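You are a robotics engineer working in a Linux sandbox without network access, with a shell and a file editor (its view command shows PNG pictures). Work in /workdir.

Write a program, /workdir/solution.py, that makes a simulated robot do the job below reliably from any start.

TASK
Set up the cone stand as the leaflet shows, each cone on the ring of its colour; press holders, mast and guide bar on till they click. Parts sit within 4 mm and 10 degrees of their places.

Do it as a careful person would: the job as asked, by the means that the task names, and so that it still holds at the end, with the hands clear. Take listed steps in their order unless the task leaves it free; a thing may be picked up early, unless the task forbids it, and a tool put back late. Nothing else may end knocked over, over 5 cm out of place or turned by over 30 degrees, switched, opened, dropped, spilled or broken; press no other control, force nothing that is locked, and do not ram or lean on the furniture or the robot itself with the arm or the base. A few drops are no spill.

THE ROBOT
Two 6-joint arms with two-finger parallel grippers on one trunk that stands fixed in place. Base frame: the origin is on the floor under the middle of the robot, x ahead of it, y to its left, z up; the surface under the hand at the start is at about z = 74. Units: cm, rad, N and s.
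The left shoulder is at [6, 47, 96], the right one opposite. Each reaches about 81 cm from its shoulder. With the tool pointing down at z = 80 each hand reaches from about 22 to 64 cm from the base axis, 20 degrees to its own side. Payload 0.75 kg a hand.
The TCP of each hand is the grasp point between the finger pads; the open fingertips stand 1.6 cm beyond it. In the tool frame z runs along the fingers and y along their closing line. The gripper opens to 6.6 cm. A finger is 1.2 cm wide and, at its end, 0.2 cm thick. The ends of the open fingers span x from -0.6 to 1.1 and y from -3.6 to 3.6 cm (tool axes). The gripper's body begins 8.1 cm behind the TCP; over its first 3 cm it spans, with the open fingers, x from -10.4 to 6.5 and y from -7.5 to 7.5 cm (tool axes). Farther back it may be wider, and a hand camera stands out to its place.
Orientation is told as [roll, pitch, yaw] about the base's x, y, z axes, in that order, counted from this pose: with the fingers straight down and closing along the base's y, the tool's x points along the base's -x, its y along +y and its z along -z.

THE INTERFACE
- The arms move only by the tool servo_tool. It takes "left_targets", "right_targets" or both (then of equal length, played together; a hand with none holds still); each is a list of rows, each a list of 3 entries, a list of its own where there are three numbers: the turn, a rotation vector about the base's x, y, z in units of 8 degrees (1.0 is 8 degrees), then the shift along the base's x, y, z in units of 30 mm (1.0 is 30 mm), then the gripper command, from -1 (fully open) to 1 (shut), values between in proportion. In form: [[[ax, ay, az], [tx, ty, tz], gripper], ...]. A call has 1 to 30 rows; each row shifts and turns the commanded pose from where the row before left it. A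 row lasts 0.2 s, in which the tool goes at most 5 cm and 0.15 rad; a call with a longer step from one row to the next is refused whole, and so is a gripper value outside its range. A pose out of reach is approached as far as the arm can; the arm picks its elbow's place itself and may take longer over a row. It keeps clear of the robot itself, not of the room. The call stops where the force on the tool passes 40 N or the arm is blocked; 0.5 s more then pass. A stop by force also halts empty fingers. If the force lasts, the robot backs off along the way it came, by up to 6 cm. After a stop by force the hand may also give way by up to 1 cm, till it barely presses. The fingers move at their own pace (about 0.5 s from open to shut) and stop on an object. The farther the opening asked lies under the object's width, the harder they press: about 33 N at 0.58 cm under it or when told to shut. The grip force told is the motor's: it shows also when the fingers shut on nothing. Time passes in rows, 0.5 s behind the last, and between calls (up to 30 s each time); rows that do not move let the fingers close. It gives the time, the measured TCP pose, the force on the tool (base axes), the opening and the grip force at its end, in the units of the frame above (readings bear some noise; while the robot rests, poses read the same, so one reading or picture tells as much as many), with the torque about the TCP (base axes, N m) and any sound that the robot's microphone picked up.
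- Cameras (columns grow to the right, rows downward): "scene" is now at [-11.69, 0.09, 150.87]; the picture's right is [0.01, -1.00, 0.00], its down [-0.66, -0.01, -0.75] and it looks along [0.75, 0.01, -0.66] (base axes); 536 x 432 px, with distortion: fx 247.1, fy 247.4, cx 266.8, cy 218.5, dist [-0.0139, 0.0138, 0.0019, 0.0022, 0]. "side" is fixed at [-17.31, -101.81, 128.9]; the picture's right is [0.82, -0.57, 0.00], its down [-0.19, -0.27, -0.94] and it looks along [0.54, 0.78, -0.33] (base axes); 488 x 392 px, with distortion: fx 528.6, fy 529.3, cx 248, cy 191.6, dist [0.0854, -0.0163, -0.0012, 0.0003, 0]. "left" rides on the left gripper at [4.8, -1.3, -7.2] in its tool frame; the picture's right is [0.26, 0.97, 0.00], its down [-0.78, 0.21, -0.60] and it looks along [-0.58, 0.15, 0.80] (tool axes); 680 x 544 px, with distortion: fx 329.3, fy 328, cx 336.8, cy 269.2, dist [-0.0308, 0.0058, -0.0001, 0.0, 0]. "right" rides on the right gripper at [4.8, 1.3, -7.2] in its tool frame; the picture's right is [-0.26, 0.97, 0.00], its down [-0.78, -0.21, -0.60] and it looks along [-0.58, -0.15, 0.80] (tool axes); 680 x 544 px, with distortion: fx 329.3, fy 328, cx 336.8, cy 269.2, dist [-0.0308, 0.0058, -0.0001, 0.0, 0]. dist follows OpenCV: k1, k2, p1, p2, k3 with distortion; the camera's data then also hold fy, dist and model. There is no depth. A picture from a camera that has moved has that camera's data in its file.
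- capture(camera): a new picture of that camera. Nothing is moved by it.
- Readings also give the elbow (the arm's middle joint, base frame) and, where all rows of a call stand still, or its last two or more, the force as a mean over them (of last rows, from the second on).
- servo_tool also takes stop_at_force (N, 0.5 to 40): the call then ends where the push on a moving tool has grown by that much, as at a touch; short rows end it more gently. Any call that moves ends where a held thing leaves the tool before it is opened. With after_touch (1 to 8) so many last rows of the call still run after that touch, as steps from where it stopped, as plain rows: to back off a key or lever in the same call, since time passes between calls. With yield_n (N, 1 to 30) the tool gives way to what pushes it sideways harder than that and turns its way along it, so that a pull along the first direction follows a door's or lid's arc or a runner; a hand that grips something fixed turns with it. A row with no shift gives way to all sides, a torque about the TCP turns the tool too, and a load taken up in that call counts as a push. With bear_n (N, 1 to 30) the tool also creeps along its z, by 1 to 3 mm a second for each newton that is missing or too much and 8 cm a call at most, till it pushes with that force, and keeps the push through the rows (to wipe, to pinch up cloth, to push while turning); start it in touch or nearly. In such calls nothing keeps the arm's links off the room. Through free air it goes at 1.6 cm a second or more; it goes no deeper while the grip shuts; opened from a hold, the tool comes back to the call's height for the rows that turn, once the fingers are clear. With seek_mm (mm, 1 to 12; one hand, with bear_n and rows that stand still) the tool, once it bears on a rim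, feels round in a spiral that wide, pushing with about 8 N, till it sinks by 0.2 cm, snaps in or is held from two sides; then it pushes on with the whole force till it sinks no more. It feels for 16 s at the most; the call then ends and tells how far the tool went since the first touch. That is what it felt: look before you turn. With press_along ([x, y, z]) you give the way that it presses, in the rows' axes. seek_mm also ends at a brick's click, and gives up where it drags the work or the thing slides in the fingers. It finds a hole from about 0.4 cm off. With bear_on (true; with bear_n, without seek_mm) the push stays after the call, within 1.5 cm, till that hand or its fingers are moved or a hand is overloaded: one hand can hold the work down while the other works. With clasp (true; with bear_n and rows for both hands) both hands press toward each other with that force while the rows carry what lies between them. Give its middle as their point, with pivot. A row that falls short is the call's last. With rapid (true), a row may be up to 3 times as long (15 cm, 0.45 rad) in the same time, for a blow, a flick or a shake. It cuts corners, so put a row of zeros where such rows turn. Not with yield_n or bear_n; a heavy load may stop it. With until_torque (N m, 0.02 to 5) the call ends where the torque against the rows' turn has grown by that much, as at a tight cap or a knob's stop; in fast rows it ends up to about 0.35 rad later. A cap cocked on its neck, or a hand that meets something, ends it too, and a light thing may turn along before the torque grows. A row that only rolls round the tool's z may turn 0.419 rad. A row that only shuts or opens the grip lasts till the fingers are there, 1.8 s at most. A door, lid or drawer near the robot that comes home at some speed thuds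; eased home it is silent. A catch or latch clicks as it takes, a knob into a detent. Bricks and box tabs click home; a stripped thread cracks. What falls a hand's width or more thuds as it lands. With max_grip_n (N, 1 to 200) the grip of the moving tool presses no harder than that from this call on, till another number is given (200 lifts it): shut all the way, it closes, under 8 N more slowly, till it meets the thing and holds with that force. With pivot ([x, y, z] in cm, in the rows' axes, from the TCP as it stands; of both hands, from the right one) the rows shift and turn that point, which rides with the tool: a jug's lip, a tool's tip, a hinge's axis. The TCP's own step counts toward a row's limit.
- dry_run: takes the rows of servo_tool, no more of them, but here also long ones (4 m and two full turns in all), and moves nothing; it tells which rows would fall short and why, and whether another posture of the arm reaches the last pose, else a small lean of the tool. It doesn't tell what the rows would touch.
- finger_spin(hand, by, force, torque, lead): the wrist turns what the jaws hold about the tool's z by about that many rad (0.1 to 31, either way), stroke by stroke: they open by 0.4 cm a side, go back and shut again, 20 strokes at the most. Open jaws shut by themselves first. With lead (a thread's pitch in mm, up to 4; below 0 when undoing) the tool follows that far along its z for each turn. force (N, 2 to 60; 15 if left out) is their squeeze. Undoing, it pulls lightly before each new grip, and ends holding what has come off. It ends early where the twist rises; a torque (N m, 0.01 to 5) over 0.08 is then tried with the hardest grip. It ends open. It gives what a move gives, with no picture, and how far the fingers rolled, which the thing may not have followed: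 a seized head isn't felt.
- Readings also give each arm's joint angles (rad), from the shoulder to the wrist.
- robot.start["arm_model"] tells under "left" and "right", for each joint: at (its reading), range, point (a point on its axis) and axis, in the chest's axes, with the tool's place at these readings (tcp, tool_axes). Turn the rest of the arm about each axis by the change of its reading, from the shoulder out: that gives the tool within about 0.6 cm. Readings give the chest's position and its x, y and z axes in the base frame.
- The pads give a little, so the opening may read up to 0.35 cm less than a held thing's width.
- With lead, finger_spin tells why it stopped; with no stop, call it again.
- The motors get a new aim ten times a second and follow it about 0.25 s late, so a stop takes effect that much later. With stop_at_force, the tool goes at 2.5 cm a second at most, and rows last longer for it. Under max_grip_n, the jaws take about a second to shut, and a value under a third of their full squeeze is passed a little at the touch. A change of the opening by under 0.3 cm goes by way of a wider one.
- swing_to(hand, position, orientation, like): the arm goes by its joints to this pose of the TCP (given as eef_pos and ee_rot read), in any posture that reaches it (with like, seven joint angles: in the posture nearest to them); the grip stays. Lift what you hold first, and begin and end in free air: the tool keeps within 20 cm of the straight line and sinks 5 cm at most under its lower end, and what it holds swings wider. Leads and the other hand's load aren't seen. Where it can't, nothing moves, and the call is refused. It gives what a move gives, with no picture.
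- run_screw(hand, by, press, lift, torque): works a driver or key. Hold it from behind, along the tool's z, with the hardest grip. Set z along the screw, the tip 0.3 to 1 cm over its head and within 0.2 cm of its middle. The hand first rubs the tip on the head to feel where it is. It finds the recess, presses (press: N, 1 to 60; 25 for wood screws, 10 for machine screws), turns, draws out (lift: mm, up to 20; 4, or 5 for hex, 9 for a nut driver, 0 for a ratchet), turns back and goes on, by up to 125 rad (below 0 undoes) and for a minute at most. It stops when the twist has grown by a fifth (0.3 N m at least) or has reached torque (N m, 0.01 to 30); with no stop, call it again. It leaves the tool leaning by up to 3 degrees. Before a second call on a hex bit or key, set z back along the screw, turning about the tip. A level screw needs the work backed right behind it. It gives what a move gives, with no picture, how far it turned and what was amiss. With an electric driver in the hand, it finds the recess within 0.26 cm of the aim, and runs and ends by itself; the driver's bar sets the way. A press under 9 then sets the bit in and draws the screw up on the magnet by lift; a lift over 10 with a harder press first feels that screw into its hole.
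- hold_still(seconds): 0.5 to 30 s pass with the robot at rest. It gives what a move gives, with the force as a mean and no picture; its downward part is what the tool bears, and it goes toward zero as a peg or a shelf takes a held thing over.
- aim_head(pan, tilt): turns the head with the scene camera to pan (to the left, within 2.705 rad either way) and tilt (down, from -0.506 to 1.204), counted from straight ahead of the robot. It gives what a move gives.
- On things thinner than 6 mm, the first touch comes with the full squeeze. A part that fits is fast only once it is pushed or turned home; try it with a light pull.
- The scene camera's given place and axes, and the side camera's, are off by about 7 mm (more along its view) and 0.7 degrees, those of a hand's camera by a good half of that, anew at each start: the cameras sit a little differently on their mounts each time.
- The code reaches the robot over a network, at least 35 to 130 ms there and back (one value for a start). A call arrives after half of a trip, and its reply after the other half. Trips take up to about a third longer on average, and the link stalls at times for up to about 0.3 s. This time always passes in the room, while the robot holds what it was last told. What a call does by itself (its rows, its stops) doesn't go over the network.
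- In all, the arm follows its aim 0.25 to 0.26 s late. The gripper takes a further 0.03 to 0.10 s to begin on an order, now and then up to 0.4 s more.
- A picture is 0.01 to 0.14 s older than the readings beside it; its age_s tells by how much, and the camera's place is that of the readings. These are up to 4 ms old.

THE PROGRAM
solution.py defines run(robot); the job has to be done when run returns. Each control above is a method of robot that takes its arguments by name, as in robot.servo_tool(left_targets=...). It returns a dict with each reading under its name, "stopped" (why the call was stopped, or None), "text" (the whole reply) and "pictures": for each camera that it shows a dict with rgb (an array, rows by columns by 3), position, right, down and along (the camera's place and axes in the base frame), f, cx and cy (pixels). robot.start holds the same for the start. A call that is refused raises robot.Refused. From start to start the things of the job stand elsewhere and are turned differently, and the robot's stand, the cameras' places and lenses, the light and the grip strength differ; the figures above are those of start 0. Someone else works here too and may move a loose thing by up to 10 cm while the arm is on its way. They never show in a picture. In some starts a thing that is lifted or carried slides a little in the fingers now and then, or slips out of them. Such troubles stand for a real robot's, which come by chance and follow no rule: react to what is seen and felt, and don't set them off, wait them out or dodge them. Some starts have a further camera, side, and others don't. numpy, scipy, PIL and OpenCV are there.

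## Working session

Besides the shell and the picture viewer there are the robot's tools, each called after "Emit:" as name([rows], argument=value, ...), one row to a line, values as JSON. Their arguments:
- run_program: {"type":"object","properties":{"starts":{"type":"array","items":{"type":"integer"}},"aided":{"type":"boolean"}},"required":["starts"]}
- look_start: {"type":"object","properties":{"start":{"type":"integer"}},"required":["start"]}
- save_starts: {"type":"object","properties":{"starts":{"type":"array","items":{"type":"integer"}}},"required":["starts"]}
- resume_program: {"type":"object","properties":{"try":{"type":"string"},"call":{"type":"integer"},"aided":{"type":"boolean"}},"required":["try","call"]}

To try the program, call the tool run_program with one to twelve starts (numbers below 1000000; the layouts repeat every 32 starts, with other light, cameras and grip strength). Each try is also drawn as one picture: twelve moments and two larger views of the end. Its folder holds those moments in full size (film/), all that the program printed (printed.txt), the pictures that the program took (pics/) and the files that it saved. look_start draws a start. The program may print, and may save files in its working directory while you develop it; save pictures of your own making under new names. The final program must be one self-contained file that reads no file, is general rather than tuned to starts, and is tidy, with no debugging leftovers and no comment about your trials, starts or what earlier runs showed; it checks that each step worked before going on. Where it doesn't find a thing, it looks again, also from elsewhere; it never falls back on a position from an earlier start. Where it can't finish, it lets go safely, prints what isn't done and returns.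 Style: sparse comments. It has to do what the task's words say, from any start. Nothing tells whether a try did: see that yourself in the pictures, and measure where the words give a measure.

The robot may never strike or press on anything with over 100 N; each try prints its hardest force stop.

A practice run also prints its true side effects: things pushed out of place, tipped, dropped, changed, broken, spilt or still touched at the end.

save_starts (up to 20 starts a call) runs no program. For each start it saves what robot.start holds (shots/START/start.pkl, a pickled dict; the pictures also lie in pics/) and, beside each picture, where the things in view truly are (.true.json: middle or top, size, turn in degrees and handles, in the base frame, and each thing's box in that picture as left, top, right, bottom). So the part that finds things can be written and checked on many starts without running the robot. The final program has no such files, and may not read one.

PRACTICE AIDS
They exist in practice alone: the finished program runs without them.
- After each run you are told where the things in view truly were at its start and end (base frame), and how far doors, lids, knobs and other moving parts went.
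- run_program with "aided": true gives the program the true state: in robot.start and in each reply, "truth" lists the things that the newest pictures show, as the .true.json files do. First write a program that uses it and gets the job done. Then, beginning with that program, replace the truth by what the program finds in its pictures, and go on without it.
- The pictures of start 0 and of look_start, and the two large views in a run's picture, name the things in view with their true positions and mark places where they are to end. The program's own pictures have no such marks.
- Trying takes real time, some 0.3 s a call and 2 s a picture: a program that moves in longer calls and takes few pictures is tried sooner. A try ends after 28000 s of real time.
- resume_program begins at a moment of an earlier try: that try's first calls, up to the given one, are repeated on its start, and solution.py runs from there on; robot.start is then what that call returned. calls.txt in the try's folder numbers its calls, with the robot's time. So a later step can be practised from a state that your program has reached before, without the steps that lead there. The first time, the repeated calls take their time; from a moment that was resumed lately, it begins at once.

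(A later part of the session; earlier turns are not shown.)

```bash
cd /workdir && ls && wc -l src/*.py
```

```text
a2.py
base0.py
base1.py
col.py
dev.py
e1.py
e2.py
e3.py
e4.py
e5.py
e6.py
e7.py
e8.py
fing.pkl
fing.py
kin.py
lv.py
mk.sh
mont.py
ov.py
pics
pnp.pkl
ringcal.py
runs
shapefit.py
shots
sim.py
solution.py
src
src_old1
start0
t1.py
t10.py
t11.py
t12.py
t2.py
t3.py
t4.py
t5.py
t6.py
t7.py
t8.py
t9.py
v
xlib.py
   86 src/a_math.py
  278 src/b_vision.py
  125 src/c_models.py
   90 src/c_parts.py
  253 src/d_arm.py
  109 src/e_space.py
  135 src/f_plan.py
  120 src/h_job.py
  149 src/i_job.py
 1345 total
```

```bash
cd /workdir && cat src/a_math.py src/b_vision.py
```

```text
"""Sets up the overlock cone stand: holders, cones, mast, guide bar. Units: cm, rad, N."""
import copy

import cv2
import numpy as np
from scipy.optimize import least_squares
from scipy.sparse.csgraph import dijkstra
from scipy.spatial import ConvexHull
from scipy.spatial.transform import Rotation

EX, EY, EZ = np.eye(3)
DEG = np.pi / 180


# ---------------------------------------------------------------- poses

def unit(v):
    return v / np.maximum(np.linalg.norm(v, axis=-1, keepdims=True), 1e-9)


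def turn(v):
    return cv2.Rodrigues(np.asarray(v, float))[0]


def turn_of(R):
    return Rotation.from_matrix(R).as_rotvec()


def about(axis, a):
    i, j = (axis + 1) % 3, (axis + 2) % 3
    R = np.zeros(np.shape(a) + (3, 3))
    R[..., axis, axis] = 1
    R[..., i, i] = R[..., j, j] = np.cos(a)
    R[..., j, i], R[..., i, j] = np.sin(a), -np.sin(a)
    return R


def turn_onto(a, b):
    axis = np.cross(a, b)
    if np.linalg.norm(axis) < 1e-9:
        axis = np.cross(a, EX if abs(a[0]) < 0.9 else EY) * 1e-6
    return turn(unit(axis * 1e6) * angle(a, b))


def angle(a, b):
    return np.arccos(np.clip(unit(a) @ unit(b), -1, 1))


def pose(p=(0, 0, 0), R=np.eye(3)):
    T = np.zeros(np.broadcast_shapes(np.shape(p)[:-1], np.shape(R)[:-2]) + (4, 4))
    T[..., :3, :3], T[..., :3, 3], T[..., 3, 3] = R, p, 1
    return T


def inv(T):
    R = np.swapaxes(T[..., :3, :3], -1, -2)
    return pose(-(R @ T[..., :3, 3:])[..., 0], R)


def apply(T, X):
    if T.ndim > 2:
        return np.asarray(X) @ np.swapaxes(T[..., :3, :3], -1, -2) + T[..., None, :3, 3]
    return np.asarray(X) @ T[:3, :3].T + T[:3, 3]


def nudge(T, x):
    """T shifted by x[:3] and turned about its origin by x[3:], both in the outer axes."""
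    return pose(T[:3, 3] + x[:3], turn(x[3:]) @ T[:3, :3])


def shifted(T, d):
    return pose(T[..., :3, 3] + d, T[..., :3, :3])


def between(A, B):
    return np.r_[B[:3, 3] - A[:3, 3], turn_of(B[:3, :3] @ A[:3, :3].T)]


def moved_cov(cov, lever):
    G = np.eye(6)
    G[:3, 3:] = np.cross(np.eye(3), lever).T
    return G @ cov @ G.T


def soft(x, zero, one):
    return np.clip((x - zero) / (one - zero), 0, 1)


# ---------------------------------------------------------------- pictures and edge fitting

COLOURS = ("yellow", "green", "red", "blue")
EDGE_BIAS = 0.35


class Piece:
    """A convex part of a model. A flat one (with a facing) is seen from that side only."""

    def __init__(self, points, look, around=None, facing=None, weight=1.0, edges=True):
        self.points = np.asarray(points, float)
        self.look, self.around, self.facing = look, around, facing
        self.weight, self.edges = weight, edges
        self.planes = None
        if facing is None:
            self.planes = np.unique(ConvexHull(self.points).equations.round(5), axis=0)

    def hides(self, eye, X, margin=0.0, beyond=-0.12):
        """Whether the sight lines from eye to X (and so much farther) pass through the piece."""
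        d = X - eye
        length = np.linalg.norm(d, axis=1)
        start = self.planes[:, :3] @ eye + self.planes[:, 3] - margin
        rate = (d / length[:, None]) @ self.planes[:, :3].T
        t = -start / np.where(np.abs(rate) < 1e-9, 1e-9, rate)
        enter = np.where(rate < 0, t, -np.inf).max(1)
        leave = np.where(rate >= 0, t, np.inf).min(1)
        return (enter < leave) & (enter < length + beyond) & (leave > 0)


class View:
    """A picture with its camera; T (columns: right, down, along) is the camera's pose."""

    def __init__(self, pic):
        u, _, v = np.linalg.svd(np.array([pic["right"], pic["down"], pic["along"]], float).T)
        self.read = pose(pic["position"], u @ v)
        self.T = self.read
        self.K = np.array([[pic["f"], 0, pic["cx"]], [0, pic.get("fy", pic["f"]), pic["cy"]], [0, 0, 1.0]])
        self.dist = np.array(pic.get("dist", [0] * 5), float)
        self.rgb = cv2.GaussianBlur(np.asarray(pic["rgb"], np.float32), (0, 0), 0.6)
        self.height, self.width = self.rgb.shape[:2]
        self.blocked = np.zeros((self.height, self.width), np.uint8)
        self.maps = {}

    @property
    def eye(self):
        return self.T[:3, 3]

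    def likeness(self, look):
        if not self.maps:
            log = np.log(self.rgb + 6)
            u, v = log[..., 0] - log[..., 1], log[..., 2] - log[..., 1]
            value = self.rgb.max(2)
            neutral = soft(u - v, 0.44, 0.26) * soft(np.maximum(np.abs(u), np.abs(v)), 0.34, 0.22)
            self.maps = {
                "yellow": soft(-v, 0.6, 0.82) * soft(u, 0.55, 0.42) * soft(u, -0.15, -0.05),
                "green": soft(np.minimum(-u, -v), 0.06, 0.2),
                "red": soft(u, 0.45, 0.7),
                "blue": soft(np.minimum(v, v - u - 0.15), 0.1, 0.25),
                "level": np.log(value + 8),
                "grey": neutral,
                "dark": np.maximum(neutral * soft(value, 175, 125), soft(value, 50, 30)),
                "black": soft(value, 95, 55),
                "white": neutral * soft(value, 90, 150),
            }
        return self.maps[look]

    def project(self, X):
        C = (np.asarray(X) - self.eye) @ self.T[:3, :3]
        z = np.maximum(C[..., 2], 0.05)
        x, y = C[..., 0] / z, C[..., 1] / z
        r = np.minimum(x * x + y * y, 2.5)
        k1, k2, p1, p2, k3 = self.dist
        g = 1 + r * (k1 + r * (k2 + r * k3))
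        cx, cy = np.clip(x, -1.6, 1.6), np.clip(y, -1.6, 1.6)
        x, y = x * g + 2 * p1 * cx * cy + p2 * (r + 2 * cx * cx), y * g + p1 * (r + 2 * cy * cy) + 2 * p2 * cx * cy
        return np.stack([self.K[0, 0] * x + self.K[0, 2], self.K[1, 1] * y + self.K[1, 2]], -1)

    def depth(self, X):
        return (np.asarray(X) - self.eye) @ self.T[:3, 2]

    def rays(self, uv):
        n = cv2.undistortPoints(np.asarray(uv, float).reshape(-1, 1, 2), self.K, self.dist).reshape(-1, 2)
        return np.c_[n, np.ones(len(n))] @ self.T[:3, :3].T

    def at_height(self, uv, z):
        r = self.rays(uv)
        return self.eye + r * ((z - self.eye[2]) / np.minimum(r[:, 2], -1e-3))[:, None]

    def open_at(self, uv, border=3):
        u, v = np.round(uv[..., 0]).astype(int), np.round(uv[..., 1]).astype(int)
        inside = (u >= border) & (u < self.width - border) & (v >= border) & (v < self.height - border)
        return inside & (self.blocked[v.clip(0, self.height - 1), u.clip(0, self.width - 1)] == 0)

    def paint(self, image, pieces, T, value=1):
        for piece in pieces:
            X = apply(T, piece.points)
            X = X[self.depth(X) > 0.4]
            if len(X) > 2:
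                hull = cv2.convexHull(self.project(X).clip(-2e4, 2e4).astype(np.float32))
                cv2.fillConvexPoly(image, np.round(hull * 16).astype(np.int32), value, cv2.LINE_8, 4)
        return image


def sample(image, uv):
    uv = uv.astype(np.float32)
    return cv2.remap(image, uv[..., 0], uv[..., 1], cv2.INTER_LINEAR, borderMode=cv2.BORDER_REPLICATE)


def outline(view, pieces, T, others=(), spacing=4.0):
    """Visible outline points of a model: (points in its frame, outward picture normals, piece numbers)."""
    eye = apply(inv(T), view.eye)
    points, normals, owners = [], [], []
    for k, piece in enumerate(pieces):
        P = piece.points
        if not piece.edges or (piece.facing is not None and unit(eye - P.mean(0)) @ piece.facing < 0.12):
            continue
        C = apply(inv(view.T) @ T, P)
        if C[:, 2].min() < 0.5:
            continue
        order = cv2.convexHull((C[:, :2] / C[:, 2:] * 300).astype(np.float32), returnPoints=False)[:, 0]
        A, B = P[order], P[np.roll(order, -1)]
        step = view.project(apply(T, B)) - view.project(apply(T, A))
        ends = np.r_[0, np.cumsum(np.linalg.norm(step, axis=1) + 1e-6)]
        count = int(np.clip(ends[-1] / spacing, 8, 160))
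        at = (np.arange(count) + 0.5) * ends[-1] / count
        i = np.searchsorted(ends, at) - 1
        points.append(A[i] + (B[i] - A[i]) * ((at - ends[i]) / (ends[i + 1] - ends[i]))[:, None])
        normals.append(unit(np.c_[step[i, 1], -step[i, 0]]))
        owners.append(np.full(count, k))
    if not points:
        return np.zeros((0, 3)), np.zeros((0, 2)), np.zeros(0, int)
    X, N, K = np.concatenate(points), np.concatenate(normals), np.concatenate(owners)
    keep = view.open_at(view.project(apply(T, X)))
    X, N, K = X[keep], N[keep], K[keep]
    for k, piece in enumerate(pieces):
        if piece.planes is not None and len(X):
            same = np.array([p.look == piece.look and p.facing is None for p in pieces])[K]
            keep = (K == k) | ~piece.hides(eye, X, 0.02, np.where(same, 99.0, -0.25))
            X, N, K = X[keep], N[keep], K[keep]
    for model, where in others:
        local = inv(where) @ T
        for piece in model:
            if piece.planes is not None and len(X):
                keep = ~piece.hides(apply(local, eye), apply(local, X), 0.15, 0.0)
                X, N, K = X[keep], N[keep], K[keep]
    return X, N, K


def edge_gate(view, pieces, K, inner, outer):
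    """How well the picture inside and outside an edge has the looks that the pieces ask for."""
    gate = np.ones(inner.shape[:-1], np.float32)
    for look, around in {(pieces[k].look, pieces[k].around) for k in np.unique(K)}:
        rows = np.array([(p.look, p.around) == (look, around) for p in pieces])[K]
        inside = lambda name: sample(view.likeness(name), inner[rows])
        outside = lambda name: sample(view.likeness(name), outer[rows])
        if look in ("darker", "lighter"):
            g = soft((outside("level") - inside("level")) * (1 if look == "darker" else -1), 0.05, 0.35)
        elif look == "dark":
            g = soft(outside("level") - inside("level"), -0.15, 0.25) * (0.65 + 0.35 * inside("dark")) \
                * (1 - 0.6 * outside("dark"))
        elif look == "steel":
            g = 0.5 + 0.5 * (inside("grey") - outside("grey"))
        else:
            g = inside(look) * (1 if around else 1 - 0.85 * outside(look))
        gate[rows] = g * outside(around) if around else g
    return gate


def find_edges(view, pieces, K, uv, N, reach):
    """Offsets (px) along the normals to the best edges, and how good these are."""
    s = np.arange(-reach - 1.5, reach + 1.6, 0.5)
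    line = uv[:, None] + N[:, None] * s[None, :, None]
    colour = sample(view.rgb, line)
    slope = np.linalg.norm(colour[:, 4:] - colour[:, :-4], axis=2)
    left, mid, right = slope[:, :-2], slope[:, 1:-1], slope[:, 2:]
    line, s = line[:, 3:-3], s[3:-3]
    gate = edge_gate(view, pieces, K, line - 2.2 * N[:, None], line + 2.2 * N[:, None])
    quality = gate * mid / (mid + 14) * ((mid >= left) & (mid > right)) * view.open_at(line)
    best = (quality * (1 - 0.45 * (s / (reach + 0.5)) ** 2)).argmax(1)
    rows = np.arange(len(uv))
    a, b, c = left[rows, best], mid[rows, best], right[rows, best]
    return s[best] + 0.25 * np.clip((a - c) / np.minimum(a - 2 * b + c, -1e-6), -1, 1), quality[rows, best]


def best_shift(view, pieces, T, others, reach):
    """Searches the picture round the expected outline; gives T moved across the line of sight."""
    X, N, K = outline(view, pieces, T, others, 6.0)
    if len(X) < 8:
        return T
    X, N, K = (a[::1 + len(K) // 160] for a in (X, N, K))
    uv = view.project(apply(T, X))
    stride = 2.0 if reach < 26 else 3.0
    s = np.arange(-reach, reach + 0.1, stride)
    shifts = np.stack(np.meshgrid(s, s), -1).reshape(-1, 2)
    at = uv[:, None] + shifts[None]
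    gate = edge_gate(view, pieces, K, at - 3 * N[:, None], at + 3 * N[:, None]) * view.open_at(at)
    shift = shifts[(gate.mean(0) * (1 - 0.2 * (shifts ** 2).sum(1) / reach ** 2)).argmax()]
    middle = apply(T, X.mean(0))
    centre = view.project(middle)
    a, b = view.rays([centre, centre + shift])
    return shifted(T, (unit(b) - unit(a)) * np.linalg.norm(middle - view.eye))


def spread(shift, twist, axes=None):
    """Information matrix of a pose known to so many cm and degrees along the given axes."""
    A = np.kron(np.eye(2), np.eye(3) if axes is None else axes)
    sigma = np.r_[np.broadcast_to(shift, 3), np.broadcast_to(twist, 3) * DEG]
    return A @ np.diag(sigma ** -2.0) @ A.T


class Fit:
    """Pose T of a model, with the share (support) and number (count) of outline points that met an edge."""

    def __init__(self, T, info, support=0.0, count=0, expected=0):
        self.T, self.info, self.support, self.count, self.expected = T, info, support, count, expected

    def doubt(self, point):
        """Standard deviation (cm) of a point of the model."""
        J = np.c_[np.eye(3), np.cross(np.eye(3), self.T[:3, :3] @ point).T]
        return np.sqrt(np.linalg.eigvalsh(J @ np.linalg.inv(self.info) @ J.T)[-1])


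def fit_model(views, pieces, T, prior, others=(), reaches=(8, 5, 3, 2), centre=None):
    """Moves a model till its outline lies on the edges in the views; prior holds it near centre."""
    centre = T if centre is None else centre
    weights = np.array([p.weight for p in pieces])
    fit = Fit(T, prior)
    for reach in reaches:
        found, expected = [], 0
        for view in views:
            X, N, K = outline(view, pieces, T, others)
            expected += len(X)
            if len(X):
                uv = view.project(apply(T, X))
                offset, quality = find_edges(view, pieces, K, uv, N, reach)
                ok = quality > 0.15
                found.append((view, X[ok], N[ok], (uv + N * offset[:, None])[ok], (quality * weights[K])[ok]))
        if sum(len(f[1]) for f in found) < 6:
            return Fit(T, prior, expected=expected)
        for scale in (0.6 * reach, 0.35 * reach, 0.25 * reach, 0.25 * reach):
            info, pull, count = prior.copy(), -prior @ between(centre, T), 0
            for view, X, N, goal, weight in found:
                W = apply(T, X)
                uv = view.project(W)
                miss = ((goal - uv) * N).sum(1)
                G = np.stack([((view.project(W + 0.01 * e) - uv) * N).sum(1) * 100 for e in np.eye(3)], 1)
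                J = np.c_[G, np.cross(W - T[:3, 3], G)]
                w = weight / (1 + (miss / scale) ** 2) ** 2 / max(scale, 0.7) ** 2
                # All outlines of a picture may show a little too wide or too narrow.
                lean, total = J.T @ w, w.sum() + EDGE_BIAS ** -2
                info += J.T @ (J * w[:, None]) - np.outer(lean, lean) / total
                pull += J.T @ (w * miss) - lean * (w @ miss) / total
                count += int((np.abs(miss) < 1.2).sum())
            T = nudge(T, np.linalg.solve(info, pull))
        fit = Fit(T, info, count / max(expected, 1), count, expected)
    return fit


def search_model(view, pieces, T, prior, others, reach):
    """Like fit_model for a pose that may be off by reach pixels, and nearer or farther than thought."""
    if reach <= 9:
        best = fit_model([view], pieces, T, prior, others, (7, 4, 2, 2))
        if best.support > 0.75:
            return best
    else:
        best = Fit(T, prior)
    X = outline(view, pieces, T, others)[0]
    sight = apply(T, X.mean(0)) - view.eye if len(X) else np.zeros(3)
    for scale in (0, -1, 1):
        start = shifted(T, sight * scale * np.clip(reach / 330, 0.03, 0.07))
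        start = best_shift(view, pieces, start, others, max(reach, 10))
        fit = fit_model([view], pieces, start, prior, others, (14, 9, 6, 4, 2, 2), T)
        best = max(best, fit, key=lambda f: f.support)
        if best.support > 0.8:
            break
    return best
```

```bash
cd /workdir && cat src/c_models.py src/c_parts.py
```

```text
# ---------------------------------------------------------------- shapes

def ring(radius, z=0.0, y=0.0, n=36):
    a = np.arange(n) * 2 * np.pi / n
    return np.c_[radius * np.cos(a), y + radius * np.sin(a), np.full(n, z)]


def lathe(*profile, y=0.0, n=36):
    return np.concatenate([ring(r, z, y, n) for r, z in profile])


def block(xs, ys, zs):
    return np.array([[x, y, z] for x in xs for y in ys for z in zs], float)


def both(a):
    return -a, a


class Solid:
    """A box, or with a taper a frustum round z, that the arms keep clear of."""

    def __init__(self, xs, ys, zs, taper=None):
        low, high = np.array([xs, ys, zs], float).T
        self.middle, self.half, self.taper = (low + high) / 2, np.abs(high - low) / 2, taper

    def distance(self, P):
        P = P - self.middle
        d = np.abs(P) - self.half
        if self.taper is not None:
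            d = np.stack([np.hypot(P[..., 0], P[..., 1]) - self.half[0] - self.taper * P[..., 2], d[..., 2]], -1)
        return np.sqrt((np.maximum(d, 0) ** 2).sum(-1)) + np.minimum(d.max(-1), 0)


def frustum(r0, r1, z0, z1, y=0.0):
    r = (r0 + r1) / 2
    return Solid(both(r), (y - r, y + r), (z0, z1), (r1 - r0) / (z1 - z0))


def balls(points, radius):
    return np.c_[points, np.full(len(points), radius)]


def rounded(x, y, r, zs):
    corners = block(both(x - r), both(y - r), zs)
    return (corners[:, None] + ring(r, n=12)).reshape(-1, 3)


PIN_Y = dict(zip(COLOURS, (12.0, 4.8, -4.8, -12.0)))
TABLE_Z, BOARD_Z, BASE_Z = 74.0, 75.3, 77.5
PIN_HEIGHT, SOCKET_HEIGHT = 3.8, 2.3
MAST_LENGTH, FOOT_LENGTH, TIP_LENGTH = 25.2, 2.2, 1.0

# The base's frame lies on its top face, with y along the row and the colour tabs toward -x.
BASE = [Piece(block(both(1.0), both(1.2), (0, SOCKET_HEIGHT)), "any", edges=False),
        Piece(block(both(0.425), both(0.625), [SOCKET_HEIGHT]), "darker", facing=EZ)]
BASE_BODY = [Piece(block(both(4.5), both(15.3), (BOARD_Z - BASE_Z, -0.3)), "any")]
BASE_SOLIDS = [Solid(both(4.6), both(15.5), (BOARD_Z - BASE_Z, 0)), Solid(both(1.0), both(1.2), (0, SOCKET_HEIGHT))]
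for colour, y in PIN_Y.items():
    BASE += [Piece(ring(3.386, 0, y, 64), colour, "white", EZ),
             Piece(ring(2.092, 0, y, 48), "white", colour, EZ),
             Piece(block([-4.6], (y - 1.6, y + 1.6), (-0.63, -1.42)), "darker", facing=-EX, weight=0.5),
             Piece(lathe((0.3, 0), (0.3, PIN_HEIGHT), y=y, n=8), "any", edges=False)]
    BASE_SOLIDS.append(frustum(0.3, 0.3, 0, PIN_HEIGHT, y))

# The board with the rests of the mast and the bar; its frame lies in the middle of its top face.
BOARD_SOLIDS = [Solid(both(15), both(31), (TABLE_Z - BOARD_Z, 0))]
BOARD_SOLIDS += [Solid((x - 1.15, x + 1.15), (y - 0.5, y + 0.5), (0, 1.4))
                 for x, y in ((-5, 6.3), (-5, -8), (-10.8, 8.6), (-10.8, -8.6))]

HOLDER = [Piece(lathe((2.4, 0), (2.4, 0.28), n=48), "dark"),
          Piece(lathe((1.925, 0.28), (1.465, 4.05), (0.7, 4.2)), "dark", weight=0.4),
          Piece(ring(0.316, 4.2), "darker", facing=EZ)]

# Long parts come in lengths, so that those before the camera count while the rest lies behind it.
MAST = [Piece(block(both(0.4), both(0.6), (0, FOOT_LENGTH)), "dark"),
        Piece(lathe((0.8, FOOT_LENGTH), (0.8, 3.45), (0.6, 3.7)), "dark"),
        Piece(block(both(0.25), both(0.375), (MAST_LENGTH - TIP_LENGTH, MAST_LENGTH)), "steel", weight=0.5)]
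MAST += [Piece(lathe((0.5, z), (0.5, z + 4.1), n=24), "steel", weight=0.5) for z in 3.7 + 4.1 * np.arange(5)]

# The bar's frame lies at the mouth of its socket, with y along it.
BAR = [Piece(rounded(0.8, 1.5, 0.3, (0, 1.6)), "dark")]
BAR += [Piece(rounded(0.6, 3.3, 0.3, (1.0, 1.6)) + y * EY, "dark") for y in (-9.7, -3.9, 3.9, 9.7)]
BAR += [Piece(ring(0.5, z, y, 24), "lighter", "dark", facing)
        for y in PIN_Y.values() for z, facing in ((1.7, EZ), (0.9, -EZ))]


def cone_model(colour):
    return [Piece(lathe((2.63, 0.81), (2.79, 1.1), (1.94, 9.6), (1.68, 9.9), n=48), colour),
            Piece(lathe((2.345, 0), (2.255, 0.81)), "grey", weight=0.7),
            Piece(lathe((1.14, 9.9), (1.05, 10.6)), "grey", weight=0.7),
            Piece(ring(0.83, 10.6), "darker", facing=EZ),
            Piece(ring(2.045), "darker", facing=-EZ, weight=0.5)]


def finger_model(gap):
    """The pieces that the hand camera is aligned by, and those that hide things from it."""
    tip = block((-0.198, 0.782), (0, 0.204), [1.59])
    root = np.array([[-2.58, 0.653, -5], [1.606, 1.972, -2.5], [1.606, 0.41, -2.5]])
    seam = (0.96 * root + 0.04 * root.mean(0))[:, None] + 0.1 * np.r_[np.eye(3), -np.eye(3)]
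    whole = np.r_[tip, block((-3.0, 2.3), (0.75, 3.0), [-6]), block((-1.7, 1.606), [1.972], [-2.5])]
    heel = np.r_[block((-3.0, 3.1), (0.65, 2.8), (-5.1, -7.5)), block([2.0], (0.5, 2.65), [-3.9])]
    edges, cover = [], []
    for side in (1, -1):
        place = lambda X: (X.reshape(-1, 3) + [0, gap / 2, 0]) * [1, side, 1]
        edges += [Piece(place(np.r_[tip, root]), "black"), Piece(place(seam), "black", edges=False)]
        cover += [Piece(place(whole), "any"), Piece(place(heel), "any")]
    return edges, cover


def find_mount(view, tool, gap):
    """The hand camera's true pose in the tool frame, from the outline of the fingers."""
    view.T = inv(tool) @ view.read
    edges, _ = finger_model(gap)
    prior = spread((0.25, 0.25, 0.6), 0.3, view.T[:3, :3])
    best = Fit(np.eye(4), prior)
    for along in (0, -0.6, 0.6, -1.2, 1.2, -1.8, 1.8):
        T = best_shift(view, edges, pose(along * view.T[:3, 2]), (), 36)
        fit = fit_model([view], edges, T, prior, reaches=(16, 10, 6, 3, 2, 2), centre=np.eye(4))
        best = max(best, fit, key=lambda f: f.support)
        if best.support > 0.9:
            break
    return inv(best.T) @ view.T, best.support


# ---------------------------------------------------------------- parts and the ways to grip them

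PINCH = np.array([0.29, 0, 0.7])


class Kind:
    """A kind of part. A grip is the tool's pose in the part's frame; turns are the part's symmetries."""

    def __init__(self, solids, shell, middle, turns, entry, openings, pinches, clicks=True):
        self.solids, self.shell, self.middle = solids, shell, np.array(middle, float)
        self.turns = pose(R=about(2, np.arange(turns) * 2 * np.pi / turns))
        self.round, self.entry, self.clicks = turns > 2, entry, clicks
        self.wide, self.narrow = openings
        points, ways, closings, widths, likings = (np.array(a * 2, float) for a in map(list, zip(*pinches)))
        closings[len(pinches):] *= -1
        R = np.stack([np.cross(closings, ways), closings, ways], -1)
        self.grips, self.widths, self.likings = pose(points - R @ PINCH, R), widths, likings


def round_pinch(height, slant, width, liking, heading=0):
    """A pinch on the axis; slant (degrees) is the fingers' angle from straight down it."""
    R = about(2, heading * DEG)
    return height * EZ, R @ about(1, -slant * DEG) @ -EZ, R @ EY, width, liking


def bar_pinches():
    pinches = []
    for y, width, z in ((0, 1.6, 1.0), (2.6, 1.2, 1.3), (3.4, 1.2, 1.3), (6.4, 1.2, 1.3), (10.2, 1.2, 1.3)):
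        for side in (1, -1) if y else (1,):
            for slant in range(-60, 61, 10):
                way, liking = about(0, slant * DEG) @ -EZ, -0.3 * y - abs(slant) / 200
                pinches += [([0, side * y, z], way, EX, width, liking),
                            ([0, side * y, z], -way, EX, width, liking - 1)]
                if y and slant % 20 == 0:
                    pinches.append(([0, side * y, z], about(2, slant * DEG) @ EX, EZ, 0.6, liking - 0.3))
    return pinches


HOLDER_KIND = Kind(
    [frustum(2.4, 2.4, 0, 0.28), frustum(1.93, 1.45, 0.28, 4.2)],
    balls(np.r_[ring(2, 0.3, n=10), ring(1.3, 2.2, n=6), ring(1.1, 3.8, n=6)], 0.45), [0, 0, 1.9], 24, PIN_HEIGHT,
    (5.8, 5.0), [round_pinch(2.2, slant, 3.4, -((slant - 33) / 35) ** 2) for slant in (0, 15, 25, 35, 42, 49, 56, 65, 90, 115, 140)])

CONE_KIND = Kind(
    [frustum(2.35, 2.35, 0, 0.8), frustum(2.82, 1.92, 0.8, 9.9), frustum(1.15, 1.05, 9.9, 10.6)],
    balls(np.concatenate([ring(2.2 - 0.1 * z, z, n=9) for z in (0.6, 3, 5.5, 8, 10)]), 0.65), [0, 0, 4.9], 24, 3.9,
    (6.6, 6.2), [round_pinch(z, slant, 5.8 - 0.2 * z, -((z - 6.3) / 3.5) ** 2 - ((slant - 50) / 70) ** 2)
     for z in (3.5, 5, 6.5, 8.3) for slant in (0, 20, 35, 45, 55, 65, 75, 85, 100, 115, 130)], clicks=False)

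MAST_KIND = Kind(
    [frustum(0.8, 0.8, 0, 3.7), frustum(0.5, 0.5, 3.7, MAST_LENGTH)],
    balls(np.linspace(0.5, MAST_LENGTH - 0.5, 20)[:, None] * EZ, 0.7), [0, 0, MAST_LENGTH / 2], 2, FOOT_LENGTH,
    (3.4, 3.0), [round_pinch(z, slant, 1.0, -((z - 11) / 8) ** 2 - ((slant - 65) / 60) ** 2, heading)
     for z in (9, 11.5, 14, 16.5, 19) for slant in (35, 45, 55, 65, 75, 90, 110) for heading in range(0, 180, 15)])

BAR_KIND = Kind(
    [Solid(both(0.8), both(1.5), (0, 1.6)), Solid(both(0.6), both(13), (0.9, 1.7))],
    np.r_[balls(np.linspace(-12.5, 12.5, 20)[:, None] * EY + 1.3 * EZ, 0.6), balls(block([0], both(0.8), [0.6]), 0.8)],
    [0, 0, 1.2], 2, TIP_LENGTH, (3.6, 3.4), bar_pinches())


class Part:
    """A thing to be fitted. Its pose is kept in the frame of what bears it: a hand, the base or the room."""

    def __init__(self, name, kind, pieces):
        self.name, self.kind, self.pieces = name, kind, pieces
        self.bearer = self.local = self.cov = None
        self.inspected = self.fitted = False

    @property
    def known(self):
        return self.local is not None

    @property
    def T(self):
        return self.local if self.bearer is None else self.bearer.frame() @ self.local

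    @property
    def middle(self):
        return apply(self.T, self.kind.middle)

    def put(self, T, bearer=None):
        self.bearer, self.local = bearer, T if bearer is None else inv(bearer.frame()) @ T

    def blur(self, shift, twist):
        """Adds doubt (cm, degrees) about the middle; cov is that of the origin, in the part's own axes."""
        more = moved_cov(np.linalg.inv(spread(shift, twist)), -self.kind.middle)
        self.cov = more if self.cov is None else self.cov + more
```

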